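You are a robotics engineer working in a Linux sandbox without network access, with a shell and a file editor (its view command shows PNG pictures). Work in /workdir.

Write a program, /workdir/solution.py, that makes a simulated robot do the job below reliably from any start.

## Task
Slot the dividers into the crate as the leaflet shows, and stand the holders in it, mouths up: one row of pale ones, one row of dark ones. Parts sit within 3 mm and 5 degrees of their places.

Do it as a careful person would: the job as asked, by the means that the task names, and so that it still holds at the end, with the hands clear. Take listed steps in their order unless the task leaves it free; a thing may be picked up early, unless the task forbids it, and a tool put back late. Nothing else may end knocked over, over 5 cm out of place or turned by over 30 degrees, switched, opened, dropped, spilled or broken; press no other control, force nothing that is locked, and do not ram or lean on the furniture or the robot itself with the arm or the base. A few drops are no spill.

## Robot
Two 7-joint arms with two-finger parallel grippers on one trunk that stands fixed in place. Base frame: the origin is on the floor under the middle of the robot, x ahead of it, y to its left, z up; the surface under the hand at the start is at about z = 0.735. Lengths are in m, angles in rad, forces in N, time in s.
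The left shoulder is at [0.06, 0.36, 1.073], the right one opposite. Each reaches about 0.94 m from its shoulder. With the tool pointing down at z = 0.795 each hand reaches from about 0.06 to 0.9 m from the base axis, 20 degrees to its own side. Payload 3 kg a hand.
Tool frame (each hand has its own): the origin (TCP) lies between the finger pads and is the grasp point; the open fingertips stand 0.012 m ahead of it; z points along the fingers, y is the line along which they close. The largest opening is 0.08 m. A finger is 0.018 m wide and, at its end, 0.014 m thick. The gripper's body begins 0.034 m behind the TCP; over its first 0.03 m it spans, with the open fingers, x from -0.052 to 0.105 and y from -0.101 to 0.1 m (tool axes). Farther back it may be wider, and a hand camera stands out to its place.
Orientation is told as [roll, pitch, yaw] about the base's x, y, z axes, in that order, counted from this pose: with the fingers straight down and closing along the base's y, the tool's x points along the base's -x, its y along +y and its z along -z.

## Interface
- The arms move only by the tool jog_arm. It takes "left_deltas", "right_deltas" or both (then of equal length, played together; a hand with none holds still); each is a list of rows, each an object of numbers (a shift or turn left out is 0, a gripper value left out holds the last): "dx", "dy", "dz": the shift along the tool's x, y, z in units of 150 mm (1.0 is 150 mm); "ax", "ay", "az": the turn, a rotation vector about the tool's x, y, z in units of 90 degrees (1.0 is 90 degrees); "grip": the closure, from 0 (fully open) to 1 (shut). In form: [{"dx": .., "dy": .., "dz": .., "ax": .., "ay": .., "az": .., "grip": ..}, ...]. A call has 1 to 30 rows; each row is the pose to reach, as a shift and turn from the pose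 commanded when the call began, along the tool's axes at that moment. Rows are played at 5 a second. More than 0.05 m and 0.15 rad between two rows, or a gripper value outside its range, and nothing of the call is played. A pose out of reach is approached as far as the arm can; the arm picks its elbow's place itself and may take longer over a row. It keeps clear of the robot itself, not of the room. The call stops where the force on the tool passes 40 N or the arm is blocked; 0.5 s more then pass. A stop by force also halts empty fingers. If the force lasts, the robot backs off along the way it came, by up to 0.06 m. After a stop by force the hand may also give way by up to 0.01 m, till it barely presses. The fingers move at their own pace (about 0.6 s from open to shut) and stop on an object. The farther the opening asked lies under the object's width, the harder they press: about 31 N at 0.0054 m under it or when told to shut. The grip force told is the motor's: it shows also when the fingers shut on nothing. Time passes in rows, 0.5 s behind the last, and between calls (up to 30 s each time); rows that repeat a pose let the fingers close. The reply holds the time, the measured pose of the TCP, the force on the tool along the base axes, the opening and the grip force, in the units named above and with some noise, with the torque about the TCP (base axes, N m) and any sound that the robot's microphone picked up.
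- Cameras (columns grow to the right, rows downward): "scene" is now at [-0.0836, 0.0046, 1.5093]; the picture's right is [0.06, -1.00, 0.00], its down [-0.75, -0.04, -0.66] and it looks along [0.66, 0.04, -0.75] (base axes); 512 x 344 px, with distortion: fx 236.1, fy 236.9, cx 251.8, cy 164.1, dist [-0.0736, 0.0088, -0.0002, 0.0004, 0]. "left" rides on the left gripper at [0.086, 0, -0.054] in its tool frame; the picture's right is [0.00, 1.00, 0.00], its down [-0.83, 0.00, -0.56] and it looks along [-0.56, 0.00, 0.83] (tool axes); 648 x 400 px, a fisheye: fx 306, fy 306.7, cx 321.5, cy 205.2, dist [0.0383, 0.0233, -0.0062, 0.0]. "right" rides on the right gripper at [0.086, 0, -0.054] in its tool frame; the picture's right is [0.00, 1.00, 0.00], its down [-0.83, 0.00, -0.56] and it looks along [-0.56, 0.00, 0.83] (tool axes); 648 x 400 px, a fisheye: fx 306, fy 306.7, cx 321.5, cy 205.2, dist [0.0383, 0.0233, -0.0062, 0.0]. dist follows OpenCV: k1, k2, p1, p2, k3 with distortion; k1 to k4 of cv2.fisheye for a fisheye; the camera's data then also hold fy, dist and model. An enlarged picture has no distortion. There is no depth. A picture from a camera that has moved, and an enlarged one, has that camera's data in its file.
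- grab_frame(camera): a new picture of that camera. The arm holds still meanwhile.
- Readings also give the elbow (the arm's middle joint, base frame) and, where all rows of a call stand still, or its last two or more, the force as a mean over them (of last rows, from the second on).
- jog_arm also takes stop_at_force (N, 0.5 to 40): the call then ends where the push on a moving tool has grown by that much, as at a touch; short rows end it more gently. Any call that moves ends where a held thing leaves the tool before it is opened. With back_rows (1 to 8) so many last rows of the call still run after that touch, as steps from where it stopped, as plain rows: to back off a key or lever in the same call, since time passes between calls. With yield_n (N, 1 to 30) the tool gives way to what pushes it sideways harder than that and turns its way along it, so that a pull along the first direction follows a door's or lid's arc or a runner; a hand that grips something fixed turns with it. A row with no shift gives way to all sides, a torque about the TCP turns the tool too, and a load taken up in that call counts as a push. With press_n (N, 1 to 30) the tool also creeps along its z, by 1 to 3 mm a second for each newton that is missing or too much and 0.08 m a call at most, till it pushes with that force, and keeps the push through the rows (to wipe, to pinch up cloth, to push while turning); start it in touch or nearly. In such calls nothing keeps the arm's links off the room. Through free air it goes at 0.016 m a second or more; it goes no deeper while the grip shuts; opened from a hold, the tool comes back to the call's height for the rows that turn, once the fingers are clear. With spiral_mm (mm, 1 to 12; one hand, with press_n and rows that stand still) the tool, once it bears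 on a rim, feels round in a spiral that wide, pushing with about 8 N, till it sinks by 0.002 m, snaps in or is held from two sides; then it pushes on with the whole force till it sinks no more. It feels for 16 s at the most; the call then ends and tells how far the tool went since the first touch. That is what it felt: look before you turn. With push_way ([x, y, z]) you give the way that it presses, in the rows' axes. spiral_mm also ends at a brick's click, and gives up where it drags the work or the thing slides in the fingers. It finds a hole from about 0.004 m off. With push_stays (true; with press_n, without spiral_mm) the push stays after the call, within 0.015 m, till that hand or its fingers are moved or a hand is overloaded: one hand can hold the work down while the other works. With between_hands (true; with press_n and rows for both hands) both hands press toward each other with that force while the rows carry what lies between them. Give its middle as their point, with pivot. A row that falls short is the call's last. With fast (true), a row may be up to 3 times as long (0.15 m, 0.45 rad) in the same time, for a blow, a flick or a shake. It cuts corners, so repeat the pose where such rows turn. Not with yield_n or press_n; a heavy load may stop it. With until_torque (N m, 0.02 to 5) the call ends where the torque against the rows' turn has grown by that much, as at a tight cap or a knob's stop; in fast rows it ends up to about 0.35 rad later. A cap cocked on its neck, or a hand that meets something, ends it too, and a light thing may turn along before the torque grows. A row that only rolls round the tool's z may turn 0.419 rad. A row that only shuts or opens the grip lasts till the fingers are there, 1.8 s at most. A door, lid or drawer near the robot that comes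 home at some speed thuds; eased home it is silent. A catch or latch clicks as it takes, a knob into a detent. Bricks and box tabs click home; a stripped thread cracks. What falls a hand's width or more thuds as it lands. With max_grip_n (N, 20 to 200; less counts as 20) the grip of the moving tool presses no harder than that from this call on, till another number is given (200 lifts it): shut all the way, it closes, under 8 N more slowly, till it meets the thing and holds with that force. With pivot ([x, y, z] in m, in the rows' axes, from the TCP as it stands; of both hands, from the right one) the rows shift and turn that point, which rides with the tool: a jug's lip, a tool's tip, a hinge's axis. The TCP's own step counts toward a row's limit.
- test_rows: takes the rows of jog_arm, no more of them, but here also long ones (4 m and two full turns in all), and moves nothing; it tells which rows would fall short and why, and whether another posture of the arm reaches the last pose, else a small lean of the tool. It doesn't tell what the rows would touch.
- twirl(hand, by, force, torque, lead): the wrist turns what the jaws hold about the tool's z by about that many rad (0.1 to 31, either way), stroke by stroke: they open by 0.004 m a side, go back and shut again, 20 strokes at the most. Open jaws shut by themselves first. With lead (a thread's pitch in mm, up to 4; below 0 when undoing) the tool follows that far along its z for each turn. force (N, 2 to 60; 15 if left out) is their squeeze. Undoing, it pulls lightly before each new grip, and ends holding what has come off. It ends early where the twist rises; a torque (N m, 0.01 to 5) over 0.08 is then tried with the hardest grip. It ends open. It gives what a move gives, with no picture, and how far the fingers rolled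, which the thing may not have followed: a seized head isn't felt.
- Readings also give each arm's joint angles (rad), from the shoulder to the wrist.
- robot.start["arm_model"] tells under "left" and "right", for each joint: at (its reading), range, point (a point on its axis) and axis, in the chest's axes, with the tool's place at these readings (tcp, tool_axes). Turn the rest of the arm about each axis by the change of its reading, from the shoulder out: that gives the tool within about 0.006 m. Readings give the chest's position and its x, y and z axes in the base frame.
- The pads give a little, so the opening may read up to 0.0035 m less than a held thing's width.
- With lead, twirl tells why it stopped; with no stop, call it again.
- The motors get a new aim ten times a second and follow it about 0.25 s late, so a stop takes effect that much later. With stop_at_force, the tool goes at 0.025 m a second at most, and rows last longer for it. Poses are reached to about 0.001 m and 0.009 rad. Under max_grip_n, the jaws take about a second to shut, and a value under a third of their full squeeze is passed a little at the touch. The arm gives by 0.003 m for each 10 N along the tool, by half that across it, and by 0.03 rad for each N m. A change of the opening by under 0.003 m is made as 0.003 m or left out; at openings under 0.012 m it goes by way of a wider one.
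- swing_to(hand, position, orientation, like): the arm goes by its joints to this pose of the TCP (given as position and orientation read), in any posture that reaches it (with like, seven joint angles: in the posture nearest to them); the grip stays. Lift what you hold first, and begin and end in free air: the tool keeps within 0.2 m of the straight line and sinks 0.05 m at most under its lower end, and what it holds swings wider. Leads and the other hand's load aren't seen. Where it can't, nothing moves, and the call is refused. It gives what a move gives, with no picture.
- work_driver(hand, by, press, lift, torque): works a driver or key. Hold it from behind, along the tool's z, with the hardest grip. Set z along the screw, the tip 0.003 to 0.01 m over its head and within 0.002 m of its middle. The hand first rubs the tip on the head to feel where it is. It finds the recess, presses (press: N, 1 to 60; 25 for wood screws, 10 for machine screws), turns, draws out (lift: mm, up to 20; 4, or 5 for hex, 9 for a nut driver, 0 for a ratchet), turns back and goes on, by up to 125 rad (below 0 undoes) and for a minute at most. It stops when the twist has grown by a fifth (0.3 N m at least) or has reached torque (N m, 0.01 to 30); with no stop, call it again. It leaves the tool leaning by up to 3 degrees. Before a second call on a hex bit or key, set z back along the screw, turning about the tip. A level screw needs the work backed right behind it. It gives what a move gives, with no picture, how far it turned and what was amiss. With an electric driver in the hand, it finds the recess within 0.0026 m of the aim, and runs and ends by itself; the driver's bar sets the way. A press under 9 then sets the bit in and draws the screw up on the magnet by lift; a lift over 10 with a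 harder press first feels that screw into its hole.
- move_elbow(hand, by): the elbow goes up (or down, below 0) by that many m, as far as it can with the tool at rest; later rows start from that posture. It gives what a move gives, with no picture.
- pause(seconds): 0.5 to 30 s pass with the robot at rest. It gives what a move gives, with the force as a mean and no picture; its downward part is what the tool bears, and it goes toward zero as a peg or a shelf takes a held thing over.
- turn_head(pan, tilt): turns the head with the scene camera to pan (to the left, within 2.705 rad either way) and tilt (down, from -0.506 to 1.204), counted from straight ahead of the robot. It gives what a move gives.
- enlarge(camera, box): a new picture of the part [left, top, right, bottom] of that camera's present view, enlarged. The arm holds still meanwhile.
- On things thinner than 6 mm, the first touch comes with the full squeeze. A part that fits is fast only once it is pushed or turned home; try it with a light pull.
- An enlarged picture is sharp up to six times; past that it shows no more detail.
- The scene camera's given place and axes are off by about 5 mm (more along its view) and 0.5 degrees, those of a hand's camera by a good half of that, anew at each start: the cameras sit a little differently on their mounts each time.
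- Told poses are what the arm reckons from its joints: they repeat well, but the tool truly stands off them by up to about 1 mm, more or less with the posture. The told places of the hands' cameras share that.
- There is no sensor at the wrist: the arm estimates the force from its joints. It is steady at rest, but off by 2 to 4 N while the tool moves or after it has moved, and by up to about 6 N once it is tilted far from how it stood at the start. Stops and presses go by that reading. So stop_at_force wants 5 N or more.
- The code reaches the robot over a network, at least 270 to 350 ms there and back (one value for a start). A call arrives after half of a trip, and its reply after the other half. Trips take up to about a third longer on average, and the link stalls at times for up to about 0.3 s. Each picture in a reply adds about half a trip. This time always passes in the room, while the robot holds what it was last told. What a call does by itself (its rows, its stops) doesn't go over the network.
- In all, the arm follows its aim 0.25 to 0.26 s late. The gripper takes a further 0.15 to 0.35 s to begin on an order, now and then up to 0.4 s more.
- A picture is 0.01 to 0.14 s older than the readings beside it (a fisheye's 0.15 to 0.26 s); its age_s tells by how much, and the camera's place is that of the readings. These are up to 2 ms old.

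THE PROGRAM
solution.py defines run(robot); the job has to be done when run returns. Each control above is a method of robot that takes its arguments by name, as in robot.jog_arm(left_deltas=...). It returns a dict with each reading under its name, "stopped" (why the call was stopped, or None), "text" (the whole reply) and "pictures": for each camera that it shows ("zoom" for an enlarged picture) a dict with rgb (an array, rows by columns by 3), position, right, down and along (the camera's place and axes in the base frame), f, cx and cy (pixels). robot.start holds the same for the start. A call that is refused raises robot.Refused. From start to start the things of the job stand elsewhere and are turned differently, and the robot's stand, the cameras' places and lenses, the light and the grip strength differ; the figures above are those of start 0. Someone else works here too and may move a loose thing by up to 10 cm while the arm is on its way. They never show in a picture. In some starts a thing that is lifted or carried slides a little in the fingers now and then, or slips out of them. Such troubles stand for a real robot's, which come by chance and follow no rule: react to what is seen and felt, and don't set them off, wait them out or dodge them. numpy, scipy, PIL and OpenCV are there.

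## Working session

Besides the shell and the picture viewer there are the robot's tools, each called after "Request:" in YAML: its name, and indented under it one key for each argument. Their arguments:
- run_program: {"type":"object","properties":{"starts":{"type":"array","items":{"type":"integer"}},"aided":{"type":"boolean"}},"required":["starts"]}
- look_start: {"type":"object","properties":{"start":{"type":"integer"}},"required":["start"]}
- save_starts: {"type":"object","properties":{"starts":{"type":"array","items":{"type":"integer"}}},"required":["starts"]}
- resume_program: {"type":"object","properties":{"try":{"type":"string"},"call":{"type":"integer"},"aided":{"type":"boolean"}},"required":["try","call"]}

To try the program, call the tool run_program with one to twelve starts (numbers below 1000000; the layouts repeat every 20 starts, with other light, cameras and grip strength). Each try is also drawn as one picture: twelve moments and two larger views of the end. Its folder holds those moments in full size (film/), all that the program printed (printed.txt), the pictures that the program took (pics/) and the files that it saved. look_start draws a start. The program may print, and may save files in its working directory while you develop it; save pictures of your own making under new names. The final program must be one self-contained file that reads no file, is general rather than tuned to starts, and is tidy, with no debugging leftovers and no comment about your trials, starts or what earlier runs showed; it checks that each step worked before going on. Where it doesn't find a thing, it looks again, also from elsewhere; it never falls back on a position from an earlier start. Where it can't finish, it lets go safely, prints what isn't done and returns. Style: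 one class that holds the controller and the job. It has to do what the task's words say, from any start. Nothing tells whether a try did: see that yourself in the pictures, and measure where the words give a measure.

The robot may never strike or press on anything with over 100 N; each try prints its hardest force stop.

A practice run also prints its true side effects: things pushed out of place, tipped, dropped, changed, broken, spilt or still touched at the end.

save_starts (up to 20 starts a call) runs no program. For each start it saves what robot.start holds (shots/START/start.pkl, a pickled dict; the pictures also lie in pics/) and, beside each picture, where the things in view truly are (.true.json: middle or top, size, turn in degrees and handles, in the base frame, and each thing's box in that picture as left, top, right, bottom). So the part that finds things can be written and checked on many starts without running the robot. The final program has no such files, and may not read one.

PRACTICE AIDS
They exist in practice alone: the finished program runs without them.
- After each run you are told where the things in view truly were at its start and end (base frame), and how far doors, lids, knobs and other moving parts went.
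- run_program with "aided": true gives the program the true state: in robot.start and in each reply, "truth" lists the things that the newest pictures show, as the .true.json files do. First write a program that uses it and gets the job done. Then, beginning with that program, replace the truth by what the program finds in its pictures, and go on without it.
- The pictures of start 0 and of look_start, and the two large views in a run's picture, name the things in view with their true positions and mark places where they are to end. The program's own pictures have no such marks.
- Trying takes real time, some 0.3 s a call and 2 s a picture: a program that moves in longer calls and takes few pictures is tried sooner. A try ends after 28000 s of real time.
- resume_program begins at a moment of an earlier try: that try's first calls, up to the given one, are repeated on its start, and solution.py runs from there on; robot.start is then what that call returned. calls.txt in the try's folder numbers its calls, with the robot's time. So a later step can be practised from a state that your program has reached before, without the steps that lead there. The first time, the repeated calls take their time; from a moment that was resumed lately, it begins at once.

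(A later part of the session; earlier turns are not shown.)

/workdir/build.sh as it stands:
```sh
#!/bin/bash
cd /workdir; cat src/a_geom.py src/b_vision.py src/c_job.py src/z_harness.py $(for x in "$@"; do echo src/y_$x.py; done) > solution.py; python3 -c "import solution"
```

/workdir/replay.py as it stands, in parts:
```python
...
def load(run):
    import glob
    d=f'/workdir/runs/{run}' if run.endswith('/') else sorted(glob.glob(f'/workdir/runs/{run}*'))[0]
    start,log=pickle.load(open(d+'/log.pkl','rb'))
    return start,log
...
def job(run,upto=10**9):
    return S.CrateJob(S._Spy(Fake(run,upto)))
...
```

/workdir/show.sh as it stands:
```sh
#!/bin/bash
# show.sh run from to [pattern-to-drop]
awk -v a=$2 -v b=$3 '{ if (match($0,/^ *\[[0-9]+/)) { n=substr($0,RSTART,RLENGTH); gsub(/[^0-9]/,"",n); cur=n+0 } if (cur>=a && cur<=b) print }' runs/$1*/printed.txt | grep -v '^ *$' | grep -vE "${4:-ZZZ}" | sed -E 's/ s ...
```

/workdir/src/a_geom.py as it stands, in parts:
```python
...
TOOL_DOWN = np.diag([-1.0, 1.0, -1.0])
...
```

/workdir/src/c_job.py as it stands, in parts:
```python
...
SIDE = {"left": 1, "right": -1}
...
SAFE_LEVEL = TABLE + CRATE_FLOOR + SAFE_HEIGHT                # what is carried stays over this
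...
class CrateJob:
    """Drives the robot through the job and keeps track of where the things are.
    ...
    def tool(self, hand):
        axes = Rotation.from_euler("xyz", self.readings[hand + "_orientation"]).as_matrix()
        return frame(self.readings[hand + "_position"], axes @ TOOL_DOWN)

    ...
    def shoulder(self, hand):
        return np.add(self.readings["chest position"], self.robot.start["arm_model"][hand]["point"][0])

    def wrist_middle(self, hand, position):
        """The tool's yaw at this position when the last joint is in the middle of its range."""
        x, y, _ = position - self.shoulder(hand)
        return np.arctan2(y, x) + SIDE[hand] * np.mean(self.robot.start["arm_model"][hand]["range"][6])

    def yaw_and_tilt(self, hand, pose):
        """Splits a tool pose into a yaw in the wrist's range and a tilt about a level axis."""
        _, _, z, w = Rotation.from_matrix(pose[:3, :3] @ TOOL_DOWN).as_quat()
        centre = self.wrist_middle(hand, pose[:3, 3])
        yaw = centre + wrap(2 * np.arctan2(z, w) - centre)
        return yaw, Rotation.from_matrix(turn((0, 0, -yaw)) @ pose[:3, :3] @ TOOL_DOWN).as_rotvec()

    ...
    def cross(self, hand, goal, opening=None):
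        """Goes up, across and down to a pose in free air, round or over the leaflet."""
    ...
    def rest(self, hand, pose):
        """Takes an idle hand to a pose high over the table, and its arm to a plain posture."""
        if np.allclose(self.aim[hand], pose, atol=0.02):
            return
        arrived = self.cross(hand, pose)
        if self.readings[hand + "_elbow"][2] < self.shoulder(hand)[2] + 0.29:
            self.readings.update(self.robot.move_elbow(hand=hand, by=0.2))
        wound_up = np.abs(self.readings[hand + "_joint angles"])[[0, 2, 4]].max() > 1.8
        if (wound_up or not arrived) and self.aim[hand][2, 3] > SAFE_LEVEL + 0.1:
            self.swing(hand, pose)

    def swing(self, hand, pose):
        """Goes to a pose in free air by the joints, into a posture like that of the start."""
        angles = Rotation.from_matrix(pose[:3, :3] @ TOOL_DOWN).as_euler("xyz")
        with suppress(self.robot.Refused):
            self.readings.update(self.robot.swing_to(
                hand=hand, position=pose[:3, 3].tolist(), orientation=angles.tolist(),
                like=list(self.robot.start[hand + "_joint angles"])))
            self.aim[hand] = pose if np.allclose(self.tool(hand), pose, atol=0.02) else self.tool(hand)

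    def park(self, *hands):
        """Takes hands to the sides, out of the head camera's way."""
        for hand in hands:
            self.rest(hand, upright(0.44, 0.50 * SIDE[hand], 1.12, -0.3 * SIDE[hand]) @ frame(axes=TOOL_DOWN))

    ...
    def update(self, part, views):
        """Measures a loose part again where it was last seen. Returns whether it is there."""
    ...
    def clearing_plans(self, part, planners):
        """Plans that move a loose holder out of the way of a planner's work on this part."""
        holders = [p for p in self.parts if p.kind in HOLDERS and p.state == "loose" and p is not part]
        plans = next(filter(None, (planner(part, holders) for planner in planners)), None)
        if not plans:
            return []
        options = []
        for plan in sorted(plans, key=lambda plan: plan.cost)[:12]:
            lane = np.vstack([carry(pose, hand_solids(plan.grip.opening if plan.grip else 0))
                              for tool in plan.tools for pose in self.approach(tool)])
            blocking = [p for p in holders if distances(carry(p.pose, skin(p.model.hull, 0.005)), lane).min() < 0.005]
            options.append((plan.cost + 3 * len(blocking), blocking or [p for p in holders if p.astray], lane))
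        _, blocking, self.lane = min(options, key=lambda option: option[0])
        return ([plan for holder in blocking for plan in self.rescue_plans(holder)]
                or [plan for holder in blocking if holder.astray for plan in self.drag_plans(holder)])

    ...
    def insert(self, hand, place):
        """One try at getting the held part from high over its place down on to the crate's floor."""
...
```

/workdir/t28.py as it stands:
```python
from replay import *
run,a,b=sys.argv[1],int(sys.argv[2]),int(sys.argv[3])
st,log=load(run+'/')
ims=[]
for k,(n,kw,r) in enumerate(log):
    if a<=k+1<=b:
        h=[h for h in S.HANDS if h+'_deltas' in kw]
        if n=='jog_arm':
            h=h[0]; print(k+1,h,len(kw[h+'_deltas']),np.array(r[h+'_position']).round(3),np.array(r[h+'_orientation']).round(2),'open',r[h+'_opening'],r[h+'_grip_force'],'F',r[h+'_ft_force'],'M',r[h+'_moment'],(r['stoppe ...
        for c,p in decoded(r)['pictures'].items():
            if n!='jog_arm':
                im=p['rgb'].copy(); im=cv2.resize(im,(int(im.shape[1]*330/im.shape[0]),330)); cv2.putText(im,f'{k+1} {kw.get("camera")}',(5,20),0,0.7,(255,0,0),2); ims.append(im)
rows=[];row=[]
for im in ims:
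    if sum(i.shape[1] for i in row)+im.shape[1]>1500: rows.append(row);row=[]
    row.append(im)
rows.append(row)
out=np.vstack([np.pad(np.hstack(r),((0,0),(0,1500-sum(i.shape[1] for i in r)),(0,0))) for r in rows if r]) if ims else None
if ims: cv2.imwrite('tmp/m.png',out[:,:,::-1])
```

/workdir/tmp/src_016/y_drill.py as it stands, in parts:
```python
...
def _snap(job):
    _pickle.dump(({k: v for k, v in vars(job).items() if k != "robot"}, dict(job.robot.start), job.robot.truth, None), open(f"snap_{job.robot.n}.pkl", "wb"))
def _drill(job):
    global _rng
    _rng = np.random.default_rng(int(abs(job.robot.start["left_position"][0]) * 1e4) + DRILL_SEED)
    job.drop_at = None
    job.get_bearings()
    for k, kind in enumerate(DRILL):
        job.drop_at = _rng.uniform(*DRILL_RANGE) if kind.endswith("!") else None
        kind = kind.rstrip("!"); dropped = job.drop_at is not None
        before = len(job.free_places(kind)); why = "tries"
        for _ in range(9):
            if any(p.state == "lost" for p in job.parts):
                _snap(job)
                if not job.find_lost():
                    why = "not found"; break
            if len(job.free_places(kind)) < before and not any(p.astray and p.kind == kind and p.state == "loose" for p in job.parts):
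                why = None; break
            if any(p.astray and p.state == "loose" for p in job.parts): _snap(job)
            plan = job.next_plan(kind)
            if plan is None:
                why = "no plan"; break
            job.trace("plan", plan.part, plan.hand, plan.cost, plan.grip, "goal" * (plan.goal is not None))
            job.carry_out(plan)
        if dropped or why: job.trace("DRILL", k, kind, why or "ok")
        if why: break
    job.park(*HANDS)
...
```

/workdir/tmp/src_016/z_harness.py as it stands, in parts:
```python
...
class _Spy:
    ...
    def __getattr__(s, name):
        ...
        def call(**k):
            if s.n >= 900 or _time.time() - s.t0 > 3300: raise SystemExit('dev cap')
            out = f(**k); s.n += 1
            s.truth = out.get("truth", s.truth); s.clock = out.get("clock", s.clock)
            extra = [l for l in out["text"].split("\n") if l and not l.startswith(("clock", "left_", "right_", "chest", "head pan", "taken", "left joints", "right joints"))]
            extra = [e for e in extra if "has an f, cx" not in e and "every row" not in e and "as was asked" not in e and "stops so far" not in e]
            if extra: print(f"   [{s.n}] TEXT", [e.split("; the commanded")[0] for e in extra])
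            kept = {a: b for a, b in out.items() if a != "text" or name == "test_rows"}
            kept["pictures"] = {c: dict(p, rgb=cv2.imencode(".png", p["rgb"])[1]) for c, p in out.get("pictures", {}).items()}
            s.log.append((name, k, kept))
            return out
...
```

View /workdir/runs/017_start45/film.png

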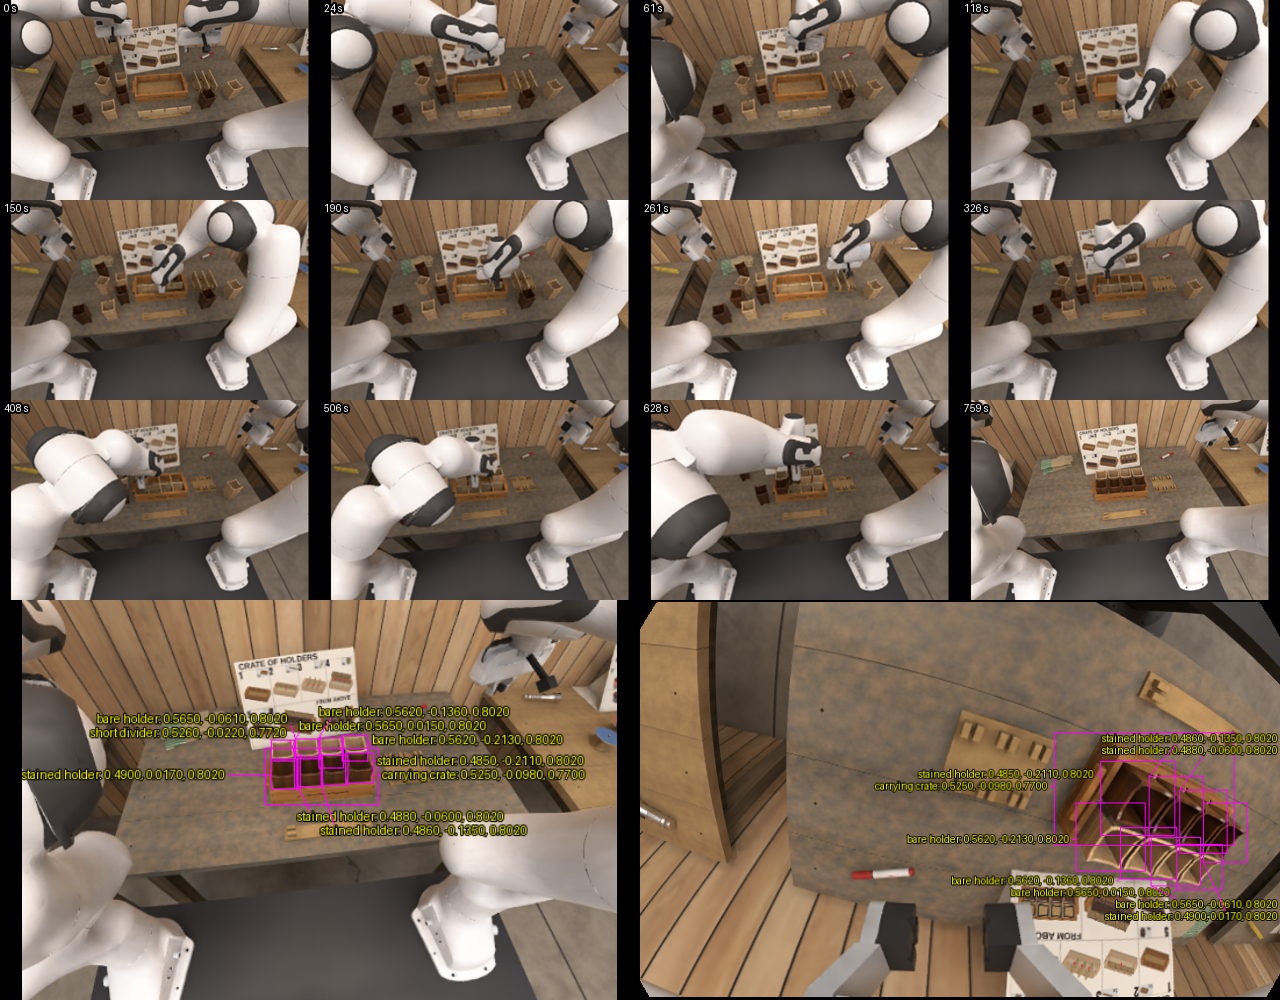

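```bash
cd /workdir && cat > chk.py <<'E'
"""stdin lines: start: cx cy yaw | L x y yaw | S x y yaw ; ... | H x y yaw ; ...   (mm, deg)"""
import sys,numpy as np
for line in sys.stdin:
    if not line.strip(): continue
    name,rest=line.split(':'); g=[[list(map(float,p.split())) for p in part.split(';') if p.strip()] for part in rest.split('|')]
    cx,cy,cw=g[0][0]; cw=(cw%180)-180; c,s=np.cos(np.radians(cw)),np.sin(np.radians(cw)); out=[]
    for kind,items,places,off,per in zip('LSPD',g[1:],([(0,0)],[(k*76,0) for k in (-1,0,1)],[(k*76,38) for k in (-1.5,-.5,.5,1.5)],[(k*76,-38) for k in (-1.5,-.5,.5,1.5)]),(0,90,0,0),(180,180,90,90)):
        e=[min(np.hypot((x-cx)*c+(y-cy)*s-a,-(x-cx)*s+(y-cy)*c-b) for a,b in places) for x,y,w in items]
        d=[abs((w-cw-off+per/2)%per-per/2) for x,y,w in items]
        out.append(f"{kind}{len(items)} {max(e,default=0):.1f}mm {max(d,default=0):.0f}d")
    print(name,' | '.join(out))
E
python3 chk.py <<'E'
40: 640 -1 111 | 640 -1 -70 | 640 0 -159; 614 71 -159 | 636 119 111; 690 -23 -159; 662 48 -69; 716 -94 111 | 565 92 111; 592 22 21; 618 -48 21; 645 -121 -69
41: 534 105 -78 | 534 105 -78 | 534 105 12; 550 31 12; 519 180 12 | 547 225 -78; 565 150 -168; 580 75 -78; 595 1 102 | 474 210 12; 489 135 -78; 506 61 12; 521 -14 -78
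42: 537 -25 -97 | 537 -25 -97 | 527 -100 173; 536 -25 -7; 546 51 173 | 589 84 83; 578 8 -7; 561 -143 -97; 571 -68 -7 | 513 92 -97; 503 18 -7; 495 -58 -7; 486 -133 173
43: 646 77 -78 | 647 77 -78 | 631 152 12; 647 77 12 | 660 197 -168; 676 123 11; 692 48 12; 708 -27 -78 | 601 107 -78; 585 181 -78; 617 33 -168; 634 -42 102
44: 601 77 -75 | 602 77 -75 | 622 4 15; 602 78 -165; 582 151 -165 | 608 198 -75; 649 51 -165; 669 -23 -165; 629 124 15 | 535 178 105; 555 103 -165; 575 30 16; 596 -42 15
45: 525 -98 -91 | 525 -98 -91 | 526 -22 -1 | 565 15 -1; 565 -61 -1; 562 -136 -91; 562 -213 -91 | 488 -60 178; 486 -135 -91; 485 -211 -91; 490 17 -1
E
W=190 ./show.sh 017_start44 195 320 "fits|would fall|update|\] off|\] load|\] crate|lowered"
```

```text
40 L1 0.0mm 1d | S2 1.6mm 0d | P4 1.4mm 0d | D4 2.1mm 0d
41 L1 0.0mm 0d | S3 1.0mm 0d | P4 1.7mm 0d | D4 1.7mm 0d
42 L1 0.0mm 0d | S3 1.0mm 0d | P4 1.4mm 0d | D4 1.1mm 0d
43 L1 1.0mm 0d | S2 1.0mm 0d | P4 1.2mm 1d | D4 1.5mm 0d
44 L1 1.0mm 0d | S3 1.4mm 0d | P4 1.8mm 0d | D4 2.4mm 1d
45 L1 0.0mm 0d | S1 0.3mm 0d | P4 1.4mm 0d | D4 1.1mm 1d
[196] plan pale(0.429,-0.228,0.794 y75.5 l0.0 s0.76) right 1.1472 grip[[0.0,-31.0,100.0] z[0.0,0.05,-1.0] w5 sk0.0]
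[200] descended 0.0009
[201] gripped pale(0.428,-0.227,0.794 y75.9 l0.0 s0.76) 0.00 0.0050
   [203] TEXT ['heard: thud','stopped in row 8 (right hand): the held thing left the tool']
[204] lost pale(0.439,-0.217,0.940 y-102.8 l0.2 s0.76) 0.0000
   TRUTH []
   [207] TEXT ['left hand out of reach,approached as far as the arm can: row 1']
[226] fallen pale(0.332,-0.199,0.766 y156.8 l86.7 s0.76) fit[s0.78 n796]
[237] plan pale(0.332,-0.199,0.766 y156.8 l86.7 s0.76) left 3.5555 grip[[12.0,0.0,100.0] z[-0.71,0.0,-0.71] w68 sk0.0]
[243] descended 0.0029
[244] gripped pale(0.332,-0.198,0.767 y156.0 l87.0 s0.76) 0.06 0.0677
[254] set down m[-0.6,-1.1,0.0,-3.4,-0.8,2.7]
[258] plan pale(0.446,0.316,0.794 y89.2 l0.0 s0.76) left 1.0482 grip[[0.0,-31.0,100.0] z[0.0,0.05,-1.0] w5 sk0.0]
[262] descended 0.0005
[263] gripped pale(0.445,0.319,0.794 y89.4 l0.0 s0.76) 0.00 0.0050
[283] check pale(0.628,0.123,0.802 y-74.8 l0.0 s0.76) fit[s0.83 n178] m[0.7,0.7,0.0,0.0,0.0,-6.3]
[284] plan pale(0.568,0.559,0.794 y83.3 l0.0 s0.69) left 1.2868 grip[[0.0,-31.0,100.0] z[0.0,0.05,-1.0] w5 sk0.0]
[288] descended 0.0006
[289] gripped pale(0.568,0.560,0.794 y82.6 l0.0 s0.69) 0.00 0.0050
[309] check pale(0.648,0.050,0.802 y-74.8 l0.0 s0.69) fit[s0.80 n188] m[0.6,0.6,0.0,0.0,0.0,-3.2]
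[310] plan pale(0.736,0.359,0.794 y18.6 l0.0 s0.67) left 1.9488 grip[[0.0,-31.0,100.0] z[0.0,0.05,-1.0] w5 sk0.0]
[314] descended 0.0008
[315] gripped pale(0.736,0.359,0.794 y18.7 l0.0 s0.67) 0.00 0.0050
```

```bash
cd /workdir && python3 - <<'E'
s=open('src/y_drill.py').read()
s=s[:s.index('def _drill(job)')]+'''_pick, _find_lost, _next_plan, _init = CrateJob.pick, CrateJob.find_lost, CrateJob.next_plan, CrateJob.__init__
def _init_drill(job, robot):
    global _rng
    _init(job, robot); job.drop_at = None; job.picks = {}
    _rng = np.random.default_rng(int(abs(job.robot.start["left_position"][0]) * 1e4) + DRILL_SEED)
def _pick_drill(job, plan):
    job.drop_at = None; kind = plan.part.kind
    if plan.goal is None and not plan.part.astray:
        job.picks[kind] = job.picks.get(kind, 0) + 1
        if job.picks[kind] in DRILL.get(kind, ()): job.drop_at = _rng.uniform(*DRILL_RANGE)
    return _pick(job, plan)
def _find_drill(job):
    job.drop_at = None; _snap(job); return _find_lost(job)
def _next_drill(job, kind):
    if any(p.astray and p.state == "loose" for p in job.parts): _snap(job)
    return _next_plan(job, kind)
CrateJob.__init__, CrateJob.pick, CrateJob.find_lost, CrateJob.next_plan = _init_drill, _pick_drill, _find_drill, _next_drill
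DRILL, DRILL_SEED, DRILL_RANGE = dict(long=(1,), short=(1,), pale=(1, 3), dark=(2,)), 1, (0.13, 0.26)
'''
open('src/y_drill.py','w').write(s)
s=open('src/z_harness.py').read().replace('s.n >= 900 or _time.time() - s.t0 > 3300','s.n >= 1200 or _time.time() - s.t0 > 4500')
open('src/z_harness.py','w').write(s)
s=open('src/c_job.py').read()
a='''key=lambda plan: plan.cost)[:12]:
                pick, put'''
assert a in s
s=s.replace(a,a.replace('[:12]','[:24]'))
open('src/c_job.py','w').write(s)
E
python3 t28.py 017_start43 190 196; python3 - <<'E'
import sys; sys.path.insert(0,'/workdir')
from replay import *
st,log=load('017_start43/')
for k in range(186,197):
    n,kw,r=log[k]
    if 'left_joint angles' in r: print(k+1,n,list(kw)[:1],r['left_joint angles'],r['left_position'],r['left_elbow'])
E
./build.sh drill
```

```text
190 left 3 [0.629 0.19  0.848] [ 0.05 -0.   -1.36] open 0.0224 0.1 F [-0.5, -0.1, 1.7] M [0.17, -0.02, -0.18] 
191 left 9 [0.624 0.189 0.947] [ 0.05 -0.   -1.36] open 0.0224 0.0 F [0.4, 1.1, -3.6] M [-0.19, 0.08, -0.13] 
193 left 14 [0.519 0.507 1.089] [ 0.   -0.35 -1.29] open 0.0224 0.1 F [1.0, 1.0, -0.7] M [0.13, -0.2, 0.08] 
190 jog_arm ['left_deltas'] [-2.023, -0.667, 2.304, 2.046, 0.735, 0.705, -1.541] [0.6291, 0.1903, 0.8478] [0.2191, 0.172, 1.287]
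191 jog_arm ['left_deltas'] [-1.84, -0.494, 2.079, 2.063, 0.548, 0.852, -1.428] [0.6242, 0.1893, 0.9474] [0.179, 0.2009, 1.3319]
193 jog_arm ['left_deltas'] [-2.215, 0.616, 1.943, 2.248, -0.243, 1.126, -1.395] [0.5191, 0.507, 1.0892] [0.0259, 0.5329, 1.3479]
194 move_elbow ['hand'] [-2.815, 0.25, 2.431, 2.25, 0.209, 1.121, -1.751] [0.5193, 0.5059, 1.0893] [0.061, 0.4159, 1.3951]
195 swing_to ['hand'] [1.281, -1.379, -1.196, 2.173, -0.925, 1.536, -0.883] [0.5201, 0.5064, 1.0904] [0.047, 0.6739, 1.163]
197 jog_arm ['right_deltas'] [1.281, -1.379, -1.196, 2.173, -0.923, 1.536, -0.883] [0.5201, 0.5065, 1.0904] [0.046, 0.6742, 1.1631]
```

```bash
cd /workdir && python3 - <<'E'
def rep(a,b,cnt=1):
    global s
    assert s.count(a)==cnt,(s.count(a),a)
    s=s.replace(a,b)
p='src/c_job.py'; s=open(p).read()
a=s.index('        arrived = self.cross(hand, pose)'); b=s.index('    def park(')
s=s[:a]+'''        arrived = self.cross(hand, pose)
        wound_up = np.abs(self.readings[hand + "_joint angles"])[[0, 2, 4]].max() > 1.8
        with suppress(self.robot.Refused):
            if (wound_up or not arrived) and self.aim[hand][2, 3] > SAFE_LEVEL + 0.1:
                self.swing(hand, pose)
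            if self.readings[hand + "_elbow"][2] < self.shoulder(hand)[2] + 0.29:
                self.readings.update(self.robot.move_elbow(hand=hand, by=0.2))

    def swing(self, hand, pose):
        """Goes to a pose in free air by the joints, into a posture like that of the start."""
        roll = SIDE[hand] * (self.yaw_and_tilt(hand, pose)[0] - self.wrist_middle(hand, pose[:3, 3]))
        like = [*self.robot.start[hand + "_joint angles"][:6], self.roll_middle(hand) + roll]
        angles = Rotation.from_matrix(pose[:3, :3] @ TOOL_DOWN).as_euler("xyz")
        self.readings.update(self.robot.swing_to(hand=hand, position=pose[:3, 3].tolist(),
                                                 orientation=angles.tolist(), like=np.array(like).tolist()))
        self.aim[hand] = pose if np.allclose(self.tool(hand), pose, atol=0.02) else self.tool(hand)

'''+s[b:]
rep('''    def wrist_middle(self, hand, position):''','''    def roll_middle(self, hand):
        return np.mean(self.robot.start["arm_model"][hand]["range"][6])

    def wrist_middle(self, hand, position):''')
rep('''SIDE[hand] * np.mean(self.robot.start["arm_model"][hand]["range"][6])''','''SIDE[hand] * self.roll_middle(hand)''')
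open(p,'w').write(s)
E
./build.sh drill
```

```text
(no output)
```

Request:
run_program:
  starts: [7,9,12,14,18,21]
  aided: true

```text
start 7: the program ran to its end; ended at 1695 s after 562 calls; force stops 6, the hardest at 50 N; side effects: none; picture: runs/018_start7/film.png
truly, at the start (base frame, m): carrying crate middle [0.601, 0.068, 0.77], turned -82.0 degrees; long divider middle [0.435, 0.1, 0.772], turned -90.0 degrees; short divider middle [0.64, -0.15, 0.772], turned 0.0 degrees; short divider middle [0.64, -0.205, 0.772], turned 0.0 degrees; short divider middle [0.64, -0.26, 0.772], turned 0.0 degrees; bare holder middle [0.495, 0.345, 0.794], turned -31.0 degrees; bare holder middle [0.645, 0.584, 0.794], turned 121.0 degrees; bare holder middle [0.619, 0.322, 0.794], turned -89.0 degrees; bare holder middle [0.6, -0.34, 0.794], turned 160.0 degrees; stained holder middle [0.5, 0.558, 0.794], turned -66.0 degrees; stained holder middle [0.479, 0.455, 0.794], turned -1.0 degrees; stained holder middle [0.782, 0.524, 0.794], turned -7.0 degrees; stained holder middle [0.496, -0.174, 0.794], turned -8.0 degrees; leaflet middle [0.866, 0.091, 0.868], turned -87.0 degrees
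truly, at the end (base frame, m): carrying crate middle [0.61, 0.07, 0.77], turned -84.0 degrees; long divider middle [0.61, 0.07, 0.772], turned -84.0 degrees; short divider middle [0.636, 0.134, 0.746], turned 95.0 degrees; short divider middle [0.64, -0.205, 0.772], turned 0.0 degrees; short divider middle [0.64, -0.26, 0.772], turned 0.0 degrees; bare holder middle [0.535, 0.458, 0.794], turned 90.0 degrees; bare holder middle [0.645, 0.584, 0.794], turned 121.0 degrees; bare holder middle [0.435, 0.42, 0.794], turned 45.0 degrees; bare holder middle [0.6, -0.34, 0.794], turned 160.0 degrees; stained holder middle [0.5, 0.558, 0.794], turned -66.0 degrees; stained holder middle [0.654, 0.44, 0.794], turned 1.0 degrees; stained holder middle [0.782, 0.524, 0.794], turned -7.0 degrees; stained holder middle [0.496, -0.174, 0.794], turned -8.0 degrees; leaflet middle [0.866, 0.091, 0.868], turned -87.0 degrees

start 9: the program ran to its end; ended at 2396 s after 998 calls; force stops 2, the hardest at 40 N; side effects: none; picture: runs/018_start9/film.png
truly, at the start (base frame, m): carrying crate middle [0.457, 0.002, 0.77], turned -87.0 degrees; long divider middle [0.285, 0.0, 0.772], turned -90.0 degrees; short divider middle [0.49, -0.25, 0.772], turned 0.0 degrees; short divider middle [0.49, -0.305, 0.772], turned 0.0 degrees; short divider middle [0.49, -0.36, 0.772], turned 0.0 degrees; bare holder middle [0.411, 0.492, 0.794], turned -66.0 degrees; bare holder middle [0.305, 0.243, 0.794], turned -1.0 degrees; bare holder middle [0.625, 0.201, 0.794], turned -92.0 degrees; bare holder middle [0.402, -0.451, 0.794], turned 22.0 degrees; stained holder middle [0.344, 0.369, 0.794], turned -60.0 degrees; stained holder middle [0.505, 0.26,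 0.794], turned -54.0 degrees; stained holder middle [0.608, 0.42, 0.794], turned -29.0 degrees; stained holder middle [0.326, -0.273, 0.794], turned -35.0 degrees; leaflet middle [0.74, -0.091, 0.868], turned -82.0 degrees; marker pen middle [0.79, -0.44, 0.744], turned -65.0 degrees
truly, at the end (base frame, m): carrying crate middle [0.456, 0.002, 0.77], turned -87.0 degrees; long divider middle [0.456, 0.002, 0.772], turned -87.0 degrees; short divider middle [0.46, -0.074, 0.772], turned -177.0 degrees; short divider middle [0.452, 0.078, 0.772], turned 3.0 degrees; short divider middle [0.457, 0.002, 0.772], turned -177.0 degrees; bare holder middle [0.286, -0.371, 0.794], turned 135.0 degrees; bare holder middle [0.425, 0.41, 0.767], turned 0.0 degrees; bare holder middle [0.489, 0.118, 0.802], turned -87.0 degrees; bare holder middle [0.5, -0.111, 0.802], turned 93.0 degrees; stained holder middle [0.564, 0.329, 0.794], turned -90.0 degrees; stained holder middle [0.505, 0.258, 0.794], turned -52.0 degrees; stained holder middle [0.611, 0.418, 0.794], turned -26.0 degrees; stained holder middle [0.325, -0.273, 0.794], turned -34.0 degrees; work gloves middle [0.802, 0.448, 0.748], turned -78.0 degrees

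start 12: the program ran to its end; ended at 1782 s after 528 calls; force stops 0; side effects: cr bare on the floor; picture: runs/018_start12/film.png
truly, at the start (base frame, m): carrying crate middle [0.555, 0.0, 0.77], turned -90.0 degrees; long divider middle [0.385, 0.0, 0.772], turned -90.0 degrees; short divider middle [0.59, -0.25, 0.772], turned 0.0 degrees; short divider middle [0.59, -0.305, 0.772], turned 0.0 degrees; short divider middle [0.59, -0.36, 0.772], turned 0.0 degrees; bare holder middle [0.393, 0.25, 0.794], turned 117.0 degrees; bare holder middle [0.713, 0.066, 0.794], turned 175.0 degrees; bare holder middle [0.688, 0.309, 0.794], turned 95.0 degrees; bare holder middle [0.531, -0.438, 0.794], turned 166.0 degrees; stained holder middle [0.435, 0.358, 0.794], turned -180.0 degrees; stained holder middle [0.532, 0.244, 0.794], turned 132.0 degrees; stained holder middle [0.549, 0.421, 0.794], turned 99.0 degrees; stained holder middle [0.427, -0.257, 0.794], turned -98.0 degrees; leaflet middle [0.886, -0.086, 0.868], turned -85.0 degrees
truly, at the end (base frame, m): carrying crate middle [0.541, 0.004, 0.77], turned -95.0 degrees; long divider middle [0.541, 0.004, 0.772], turned -95.0 degrees; short divider middle [0.546, 0.08, 0.772], turned 175.0 degrees; short divider middle [0.534, -0.071, 0.772], turned 175.0 degrees; short divider middle [0.541, 0.005, 0.772], turned -5.0 degrees; bare holder middle [0.393, 0.25, 0.794], turned 117.0 degrees; bare holder middle [0.713, 0.066, 0.794], turned 175.0 degrees; bare holder middle [0.688, 0.309, 0.794], turned 95.0 degrees; stained holder middle [0.435, 0.358, 0.794], turned -180.0 degrees; stained holder middle [0.532, 0.244, 0.794], turned 132.0 degrees; stained holder middle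 [0.549, 0.421, 0.794], turned 99.0 degrees; stained holder middle [0.427, -0.257, 0.794], turned -98.0 degrees

start 14: the program ran to its end; ended at 1956 s after 646 calls; force stops 5, the hardest at 40 N; side effects: none; picture: runs/018_start14/film.png
truly, at the start (base frame, m): carrying crate middle [0.571, 0.11, 0.77], turned -102.0 degrees; long divider middle [0.385, 0.1, 0.772], turned -90.0 degrees; short divider middle [0.59, -0.15, 0.772], turned 0.0 degrees; short divider middle [0.59, -0.205, 0.772], turned 0.0 degrees; short divider middle [0.59, -0.26, 0.772], turned 0.0 degrees; bare holder middle [0.364, 0.329, 0.794], turned 12.0 degrees; bare holder middle [0.731, 0.493, 0.794], turned -34.0 degrees; bare holder middle [0.605, 0.457, 0.794], turned -20.0 degrees; bare holder middle [0.634, -0.359, 0.794], turned -11.0 degrees; stained holder middle [0.416, 0.445, 0.794], turned -156.0 degrees; stained holder middle [0.522, 0.355, 0.794], turned -86.0 degrees; stained holder middle [0.365, 0.569, 0.794], turned -91.0 degrees; stained holder middle [0.434, -0.161, 0.794], turned 9.0 degrees; leaflet middle [0.865, 0.004, 0.868], turned -80.0 degrees
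truly, at the end (base frame, m): carrying crate middle [0.576, 0.106, 0.77], turned -99.0 degrees; long divider middle [0.576, 0.106, 0.772], turned -99.0 degrees; short divider middle [0.699, -0.105, 0.738], turned -9.0 degrees; short divider middle [0.588, 0.181, 0.772], turned -9.0 degrees; short divider middle [0.565, 0.031, 0.772], turned 171.0 degrees; bare holder middle [0.364, 0.329, 0.794], turned 12.0 degrees; bare holder middle [0.731, 0.493, 0.794], turned -34.0 degrees; bare holder middle [0.605, 0.457, 0.794], turned -20.0 degrees; bare holder middle [0.634, -0.359, 0.794], turned -11.0 degrees; stained holder middle [0.416, 0.445, 0.794], turned -156.0 degrees; stained holder middle [0.522, 0.355, 0.794], turned -86.0 degrees; stained holder middle [0.365, 0.569, 0.794], turned -91.0 degrees; stained holder middle [0.502, 0.539, 0.794], turned 45.0 degrees; leaflet middle [0.865, 0.004, 0.868], turned -80.0 degrees; marker pen middle [0.89, -0.34, 0.744], turned -65.0 degrees

start 18: the program ran to its end; ended at 2495 s after 1199 calls; force stops 0; side effects: none; picture: runs/018_start18/film.png
truly, at the start (base frame, m): carrying crate middle [0.51, 0.105, 0.77], turned -86.0 degrees; long divider middle [0.385, 0.15, 0.772], turned -90.0 degrees; short divider middle [0.59, -0.1, 0.772], turned 0.0 degrees; short divider middle [0.59, -0.155, 0.772], turned 0.0 degrees; short divider middle [0.59, -0.21, 0.772], turned 0.0 degrees; bare holder middle [0.417, 0.414, 0.794], turned 2.0 degrees; bare holder middle [0.499, 0.563, 0.794], turned -59.0 degrees; bare holder middle [0.697, 0.332, 0.794], turned 169.0 degrees; bare holder middle [0.382, -0.173, 0.794], turned 82.0 degrees; stained holder middle [0.383, 0.595, 0.794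], turned 169.0 degrees; stained holder middle [0.519, 0.432, 0.794], turned -74.0 degrees; stained holder middle [0.655, 0.477, 0.794], turned -64.0 degrees; stained holder middle [0.638, -0.319, 0.794], turned 177.0 degrees
truly, at the end (base frame, m): carrying crate middle [0.51, 0.105, 0.77], turned -86.0 degrees; long divider middle [0.511, 0.105, 0.772], turned -86.0 degrees; short divider middle [0.516, 0.029, 0.772], turned -177.0 degrees; short divider middle [0.506, 0.181, 0.772], turned -177.0 degrees; short divider middle [0.51, 0.105, 0.772], turned -176.0 degrees; bare holder middle [0.542, 0.22, 0.802], turned 3.0 degrees; bare holder middle [0.383, 0.399, 0.767], turned -90.0 degrees; bare holder middle [0.697, 0.332, 0.794], turned 169.0 degrees; bare holder middle [0.621, 0.602, 0.794], turned 136.0 degrees; stained holder middle [0.383, 0.595, 0.794], turned 169.0 degrees; stained holder middle [0.517, 0.432, 0.794], turned -71.0 degrees; stained holder middle [0.655, 0.477, 0.794], turned -64.0 degrees; stained holder middle [0.638, -0.319, 0.794], turned 177.0 degrees

start 21: the program ran to its end; ended at 1492 s after 713 calls; force stops 0; side effects: none; picture: runs/018_start21/film.png
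truly, at the start (base frame, m): carrying crate middle [0.534, 0.105, 0.77], turned -78.0 degrees; long divider middle [0.385, 0.1, 0.772], turned -90.0 degrees; short divider middle [0.59, -0.15, 0.772], turned 0.0 degrees; short divider middle [0.59, -0.205, 0.772], turned 0.0 degrees; short divider middle [0.59, -0.26, 0.772], turned 0.0 degrees; bare holder middle [0.382, 0.415, 0.794], turned -55.0 degrees; bare holder middle [0.591, 0.5, 0.794], turned -144.0 degrees; bare holder middle [0.684, 0.37, 0.794], turned -87.0 degrees; bare holder middle [0.643, -0.358, 0.794], turned 32.0 degrees; stained holder middle [0.387, 0.573, 0.794], turned 71.0 degrees; stained holder middle [0.558, 0.39, 0.794], turned -71.0 degrees; stained holder middle [0.714, 0.473, 0.794], turned 28.0 degrees; stained holder middle [0.385, -0.22, 0.794], turned -137.0 degrees; leaflet middle [0.857, 0.082, 0.868], turned -106.0 degrees; marker pen middle [0.89, -0.34, 0.744], turned -65.0 degrees
truly, at the end (base frame, m): carrying crate middle [0.534, 0.105, 0.77], turned -78.0 degrees; long divider middle [0.535, 0.105, 0.772], turned -78.0 degrees; short divider middle [0.55, 0.031, 0.772], turned 12.0 degrees; short divider middle [0.519, 0.18, 0.772], turned -168.0 degrees; short divider middle [0.535, 0.106, 0.772], turned 12.0 degrees; bare holder middle [0.548, 0.224, 0.802], turned -168.0 degrees; bare holder middle [0.562, 0.15, 0.802], turned -78.0 degrees; bare holder middle [0.58, 0.076, 0.802], turned -78.0 degrees; bare holder middle [0.594, 0.001, 0.802], turned 102.0 degrees; stained holder middle [0.473, 0.21, 0.802], turned 12.0 degrees; stained holder middle [0.49, 0.136, 0.802], turned -78.0 degrees; stained holder middle [0.505, 0.062, 0.802], turned 12.0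 degrees; stained holder middle [0.52, -0.013, 0.802], turned 12.0 degrees
```

```bash
cd /workdir && cat > ev.sh <<'E'
#!/bin/bash
# ev.sh run [from to]
awk -v a=${2:-0} -v b=${3:-9999} '{ if (match($0,/^ *\[[0-9]+/)) { n=substr($0,RSTART,RLENGTH); gsub(/[^0-9]/,"",n); cur=n+0 } if (cur>=a && cur<=b) print }' runs/$1/printed.txt | grep -E "DROP|plan|fallen|standing|\] lost|TEXT|^real|one|drag|set down|CAP" | grep -vE "would fall|row 1'\]|plan .*l0\.0 .*w[56] sk0(\.0)?\] *$" | sed -E "s/ s0\.[0-9]+( b[0-9]+)? err/ err/; s/ e\[[^]]*\]//g; s/, /,/g; s/ [0-9]+s\]/]/; s/err [^t]* t/t/; s/stopped in row/stop/; s/the force on the tool passed its limit/force/; s/\(the readings.*//; s/([0-9]\.[0-9])[0-9]{3} /\1 /; s/\.0([],\ ])/\1/g; s/out of reach,approached as far as the arm can/oor/; s/ \(1 is at the shoulder\)//" | cut -c1-${W:-140}
E
chmod +x ev.sh; for s in 7 14; do echo "=== $s"; ./ev.sh 018_start$s; done
```

```text
=== 7
   [45] TEXT ['heard: thud']
[46] DROP m[517.5,83.7,929.6]
[47] lost long(0.518,0.084,0.910 y-85.9 l0.2 t20) 0.0000
[69] fallen long(0.499,0.092,0.762 y97.7 l20.6 t20) fit[s0.90 n828]
[84] set down m[-0.8,-1.3,1,1.5,1.3,6.4]
[101] set down m[0.6,-0.7,0.9,-2.7,-0.3,-2.1]
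[105] plan long(0.499,0.092,0.762 y97.7 l20.6 t20) left 5.4 None
[110] drag m[0.4,-3.3,5.2,-3,1,-2.6]
[111] dragged m[-1.1,-6.2,12.6,-12,-0.5,4.3]
[134] fallen long(0.501,0.097,0.763 y97.7 l15.3 t15) fit[s0.87 n825]
[136] plan long(0.501,0.097,0.763 y97.7 l15.3 t15) left 5.5 None
[141] drag m[2.7,-0.4,7.4,2.5,3,-1.4]
[142] dragged m[7.3,-1.4,19.2,3.8,-2,-0.5]
[164] fallen long(0.502,0.098,0.763 y97.5 l13.6 t14) fit[s0.87 n790]
[166] plan long(0.502,0.098,0.763 y97.5 l13.6 t14) left 5.4 None
[171] drag m[3.2,1.6,10.1,-4.2,-1,-3.2]
[172] dragged m[6.7,-1.6,18.6,2.8,-3,-3.1]
[194] fallen long(0.503,0.099,0.764 y97.4 l11.7 t12) fit[s0.84 n858]
[196] plan long(0.503,0.099,0.764 y97.4 l11.7 t12) left 5.9 None
[202] drag m[-1.8,-0.9,6.8,0,3,-0.1]
[203] dragged m[-6.8,4,19.1,-8.6,4,-1]
[227] fallen long(0.503,0.099,0.764 y97.2 l10.9 t11) fit[s0.84 n883]
[229] plan long(0.503,0.099,0.764 y97.2 l10.9 t11) left 7.3 None
[234] drag m[0,-2.5,6,3,4.1,-2.4]
   [235] TEXT ['stop 11 (left hand): force at 48 N 
[235] dragged m[-97.9,-6.1,11.3,-6,-1.7,-9.9]
[256] fallen long(0.504,0.100,0.764 y97.4 l8.9 t9) fit[s0.81 n768]
[273] standing pale(0.569,0.332,0.794 y5.3 l0 t0)
[275] plan long(0.505,0.101,0.766 y97.3 l13.3 t9) left 6.1 None
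[281] drag m[-2.9,0.5,7.5,3.4,-1,-9.3]
   [282] TEXT ['stop 9 (left hand): force at 50 N 
[282] dragged m[78.8,0.5,49.7,-2.8,24,-11]
[306] fallen long(0.505,0.100,0.763 y-82.5 l9 t9) fit[s0.80 n1056]
[308] plan long(0.505,0.100,0.763 y-82.5 l9 t9) right 6.8 None
[310] plan long(0.505,0.100,0.763 y-82.5 l9 t9) right 6.8 None
[315] drag m[2.7,0,7.1,-1.2,5,-3.3]
   [316] TEXT ['stop 9 (right hand): force at 47 N 
[316] dragged m[-81.6,-1.8,45.9,0.4,-19.1,27.5]
[338] fallen long(0.505,0.100,0.764 y97.4 l8.9 t9) fit[s0.80 n1057]
[341] plan long(0.505,0.100,0.764 y97.4 l8.9 t9) right 6.8 None
[347] drag m[-4.1,-1.8,7.1,1.3,-6,-9.1]
   [348] TEXT ['stop 9 (right hand): force at 45 N 
[348] dragged m[81.5,-1.3,46.6,1.9,15.1,19]
[372] fallen long(0.504,0.100,0.764 y-82.5 l9 t9) fit[s0.79 n1059]
[374] plan long(0.504,0.100,0.764 y-82.5 l9 t9) left 11.4 None
[379] drag m[2.6,-3.4,6.7,8,8.1,-1.8]
   [380] TEXT ['stop 8 (left hand): force at 50 N 
[380] dragged m[3.2,89.3,43.7,-23,2.2,-11.4]
[403] fallen long(0.506,0.100,0.763 y97.4 l8.7 t9) fit[s0.80 n1044]
[405] plan long(0.506,0.100,0.763 y97.4 l8.7 t9) left 11.6 None
[410] drag m[5.4,0.1,7.7,-2.2,8,2.1]
   [411] TEXT ['left hand oor: row 3 (row 3: joint 7 at its end; short by 0.005 m and 0 rad)']
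[411] dragged m[-88.6,-0.3,48.8,-4.2,8,2.1]
[434] fallen long(0.505,0.100,0.764 y97.4 l8.7 t9) fit[s0.81 n1054]
[436] plan long(0.505,0.100,0.764 y97.4 l8.7 t9) right 11.6 None
[441] drag m[-0.2,0,-2.3,2,-0.8,3.5]
   [442] TEXT ['stop 9 (right hand): force at 48 N 
[442] dragged m[1.2,-84.9,40.9,30.2,-1.6,34.9]
[464] fallen long(0.506,0.100,0.764 y-82.6 l6.4 t6) fit[s0.76 n1038]
[479] set down m[1.6,0.9,0.4,1.6,-2.4,-5.9]
[483] plan long(0.506,0.100,0.764 y-82.6 l6.4 t6) left 10.9 grip[[-135,0,49] z[0,0,-1] w6 sk-0.25]
[540] DROP m[619,-52,929.2]
[541] lost short(0.628,-0.034,0.909 y61.8 l0.2 t0) 0.0000
DEV CAP
real 4504 cpu 2016 calls 562
=== 14
[46] DROP m[509.1,107.1,929.8]
[47] lost long(0.509,0.107,0.910 y-98.2 l0.1 t53) 0.0000
[69] fallen long(0.444,0.104,0.754 y84.9 l52.9 t53) fit[s0.83 n1117]
[84] set down m[0.1,-0.3,1.2,-1.4,-3.4,-2.1]
[89] plan long(0.444,0.104,0.754 y84.9 l52.9 t53) left 3.4 None
[94] drag m[-2.4,0.5,9.3,-1,-4,-6.8]
[95] dragged m[-2.3,1.5,16.2,2,-9,-9.7]
[118] fallen long(0.449,0.102,0.738 y84.6 l89.9 t90) fit[s0.84 n1108]
[120] plan long(0.449,0.102,0.738 y84.6 l89.9 t90) left 5.7 None
[126] drag m[-2.3,-0.7,-4.3,4.6,-1,-1.6]
[127] dragged m[-3.2,-0,-4.5,0.6,1,-1.6]
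[151] fallen long(0.442,0.032,0.738 y84.8 l89.8 t90) fit[s0.84 n1179]
[153] plan long(0.442,0.032,0.738 y84.8 l89.8 t90) right 4 None
[158] drag m[-1,0.7,-0.8,3,0,0.8]
[159] dragged m[-1.7,3.4,-0.6,-0,-1,-1.2]
[182] fallen long(0.440,0.001,0.739 y84.4 l89.9 t90) fit[s0.73 n1229]
[184] plan long(0.440,0.001,0.739 y84.4 l89.9 t90) right 3.8 None
[189] drag m[-0.5,0.4,0.3,0,-2,0.8]
[190] dragged m[0.1,1.1,0.5,-2,-2,0.8]
[212] fallen long(0.437,-0.031,0.738 y84.1 l90.2 t90) fit[s0.79 n1164]
[213] plan long(0.437,-0.031,0.738 y84.1 l90.2 t90) left 3.3 None
[216] plan long(0.437,-0.031,0.738 y84.1 l90.2 t90) right 4.2 None
   [221] TEXT ['stop 23 (right hand): force at 40 N 
[221] drag m[2.3,-1.1,-3.7,3,6,2.9]
[222] dragged m[2.9,-0.2,-3.9,1,6,2.9]
[245] fallen long(0.434,-0.062,0.739 y83.2 l90.1 t90) fit[s0.75 n1193]
[246] plan long(0.434,-0.062,0.739 y83.2 l90.1 t90) left 5.8 None
[251] drag m[-0.4,-1.4,-5.1,-1,3.3,2.6]
[252] dragged m[1.4,-1.4,-4.6,-1,3.3,2.6]
[274] fallen long(0.423,-0.152,0.738 y82.8 l89.8 t90) fit[s0.74 n1440]
[290] set down m[-0,0.7,1,1.7,2,-3.1]
[295] plan long(0.423,-0.152,0.738 y82.8 l89.8 t90) right 6.3 grip[[140,-8,29] z[0,1,0] w58 sk0 taker0]
   [361] TEXT ['heard: thud']
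[362] DROP m[572,-121.1,929.4]
[363] lost short(0.590,-0.112,0.909 y28.7 l0.1 t0) 0.0000
[386] fallen short(0.656,-0.099,0.744 y179.9 l75.1 t74) fit[s0.81 n549]
[456] plan short(0.656,-0.099,0.744 y179.9 l75.1 t74) right 3.7 None
[461] drag m[-0.3,0.5,4.2,4,-0,-2.1]
[462] dragged m[-0,1.1,4.2,-0,-2,-4.1]
[484] fallen short(0.688,-0.098,0.737 y180 l89.9 t90) fit[s0.79 n616]
[486] plan short(0.688,-0.098,0.737 y180 l89.9 t90) right 3.5 None
   [491] TEXT ['stop 24 (right hand): force at 40 N 
[491] drag m[1,-0.5,-1.3,2,3,-0.7]
[492] dragged m[1.2,0.1,4.6,2,3,-0.7]
[515] fallen short(0.690,-0.099,0.738 y177.5 l89.6 t89) fit[s0.80 n663]
[517] plan short(0.690,-0.099,0.738 y177.5 l89.6 t89) right 3.6 None
[522] drag m[0.5,0.3,-0.7,3,0,0.7]
[523] dragged m[-0.3,-0.1,4.5,3,-2,2.8]
[546] fallen short(0.692,-0.101,0.738 y174.7 l89.8 t90) fit[s0.77 n669]
[548] plan short(0.692,-0.101,0.738 y174.7 l89.8 t90) right 3.6 None
[553] drag m[0.6,-0.2,-0.8,-3,7,1.7]
   [554] TEXT ['stop 7 (right hand): force at 40 N 
[554] dragged m[0.6,-32.5,-0.7,2,-2,2.7]
[576] fallen short(0.693,-0.101,0.737 y174.6 l90.1 t90) fit[s0.79 n663]
[578] plan short(0.693,-0.101,0.737 y174.6 l90.1 t90) right 4.1 None
[583] drag m[-0,1,-0.9,2,-0,-1]
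   [584] TEXT ['stop 10 (right hand): force at 40 N 
[584] dragged m[1.1,15.4,4.9,0,7,-1]
[606] fallen short(0.695,-0.102,0.738 y173.6 l90.2 t90) fit[s0.80 n664]
[608] plan short(0.695,-0.102,0.738 y173.6 l90.2 t90) right 5.9 None
[614] drag m[-0,-2.3,-6.7,-2,-2.1,-0.1]
[615] dragged m[0.2,-8.7,-8.8,13,4.2,0]
[637] fallen short(0.697,-0.104,0.738 y171.5 l90 t90) fit[s0.79 n697]
[639] plan short(0.697,-0.104,0.738 y171.5 l90 t90) right 3.3 None
[644] drag m[0,0.7,-1,-2,-4,4]
   [645] TEXT ['stop 12 (right hand): force at 40 N 
[645] dragged m[-1.4,-2.7,4.9,4,-7,3]
DEV CAP
real 4502 cpu 1589 calls 646
```

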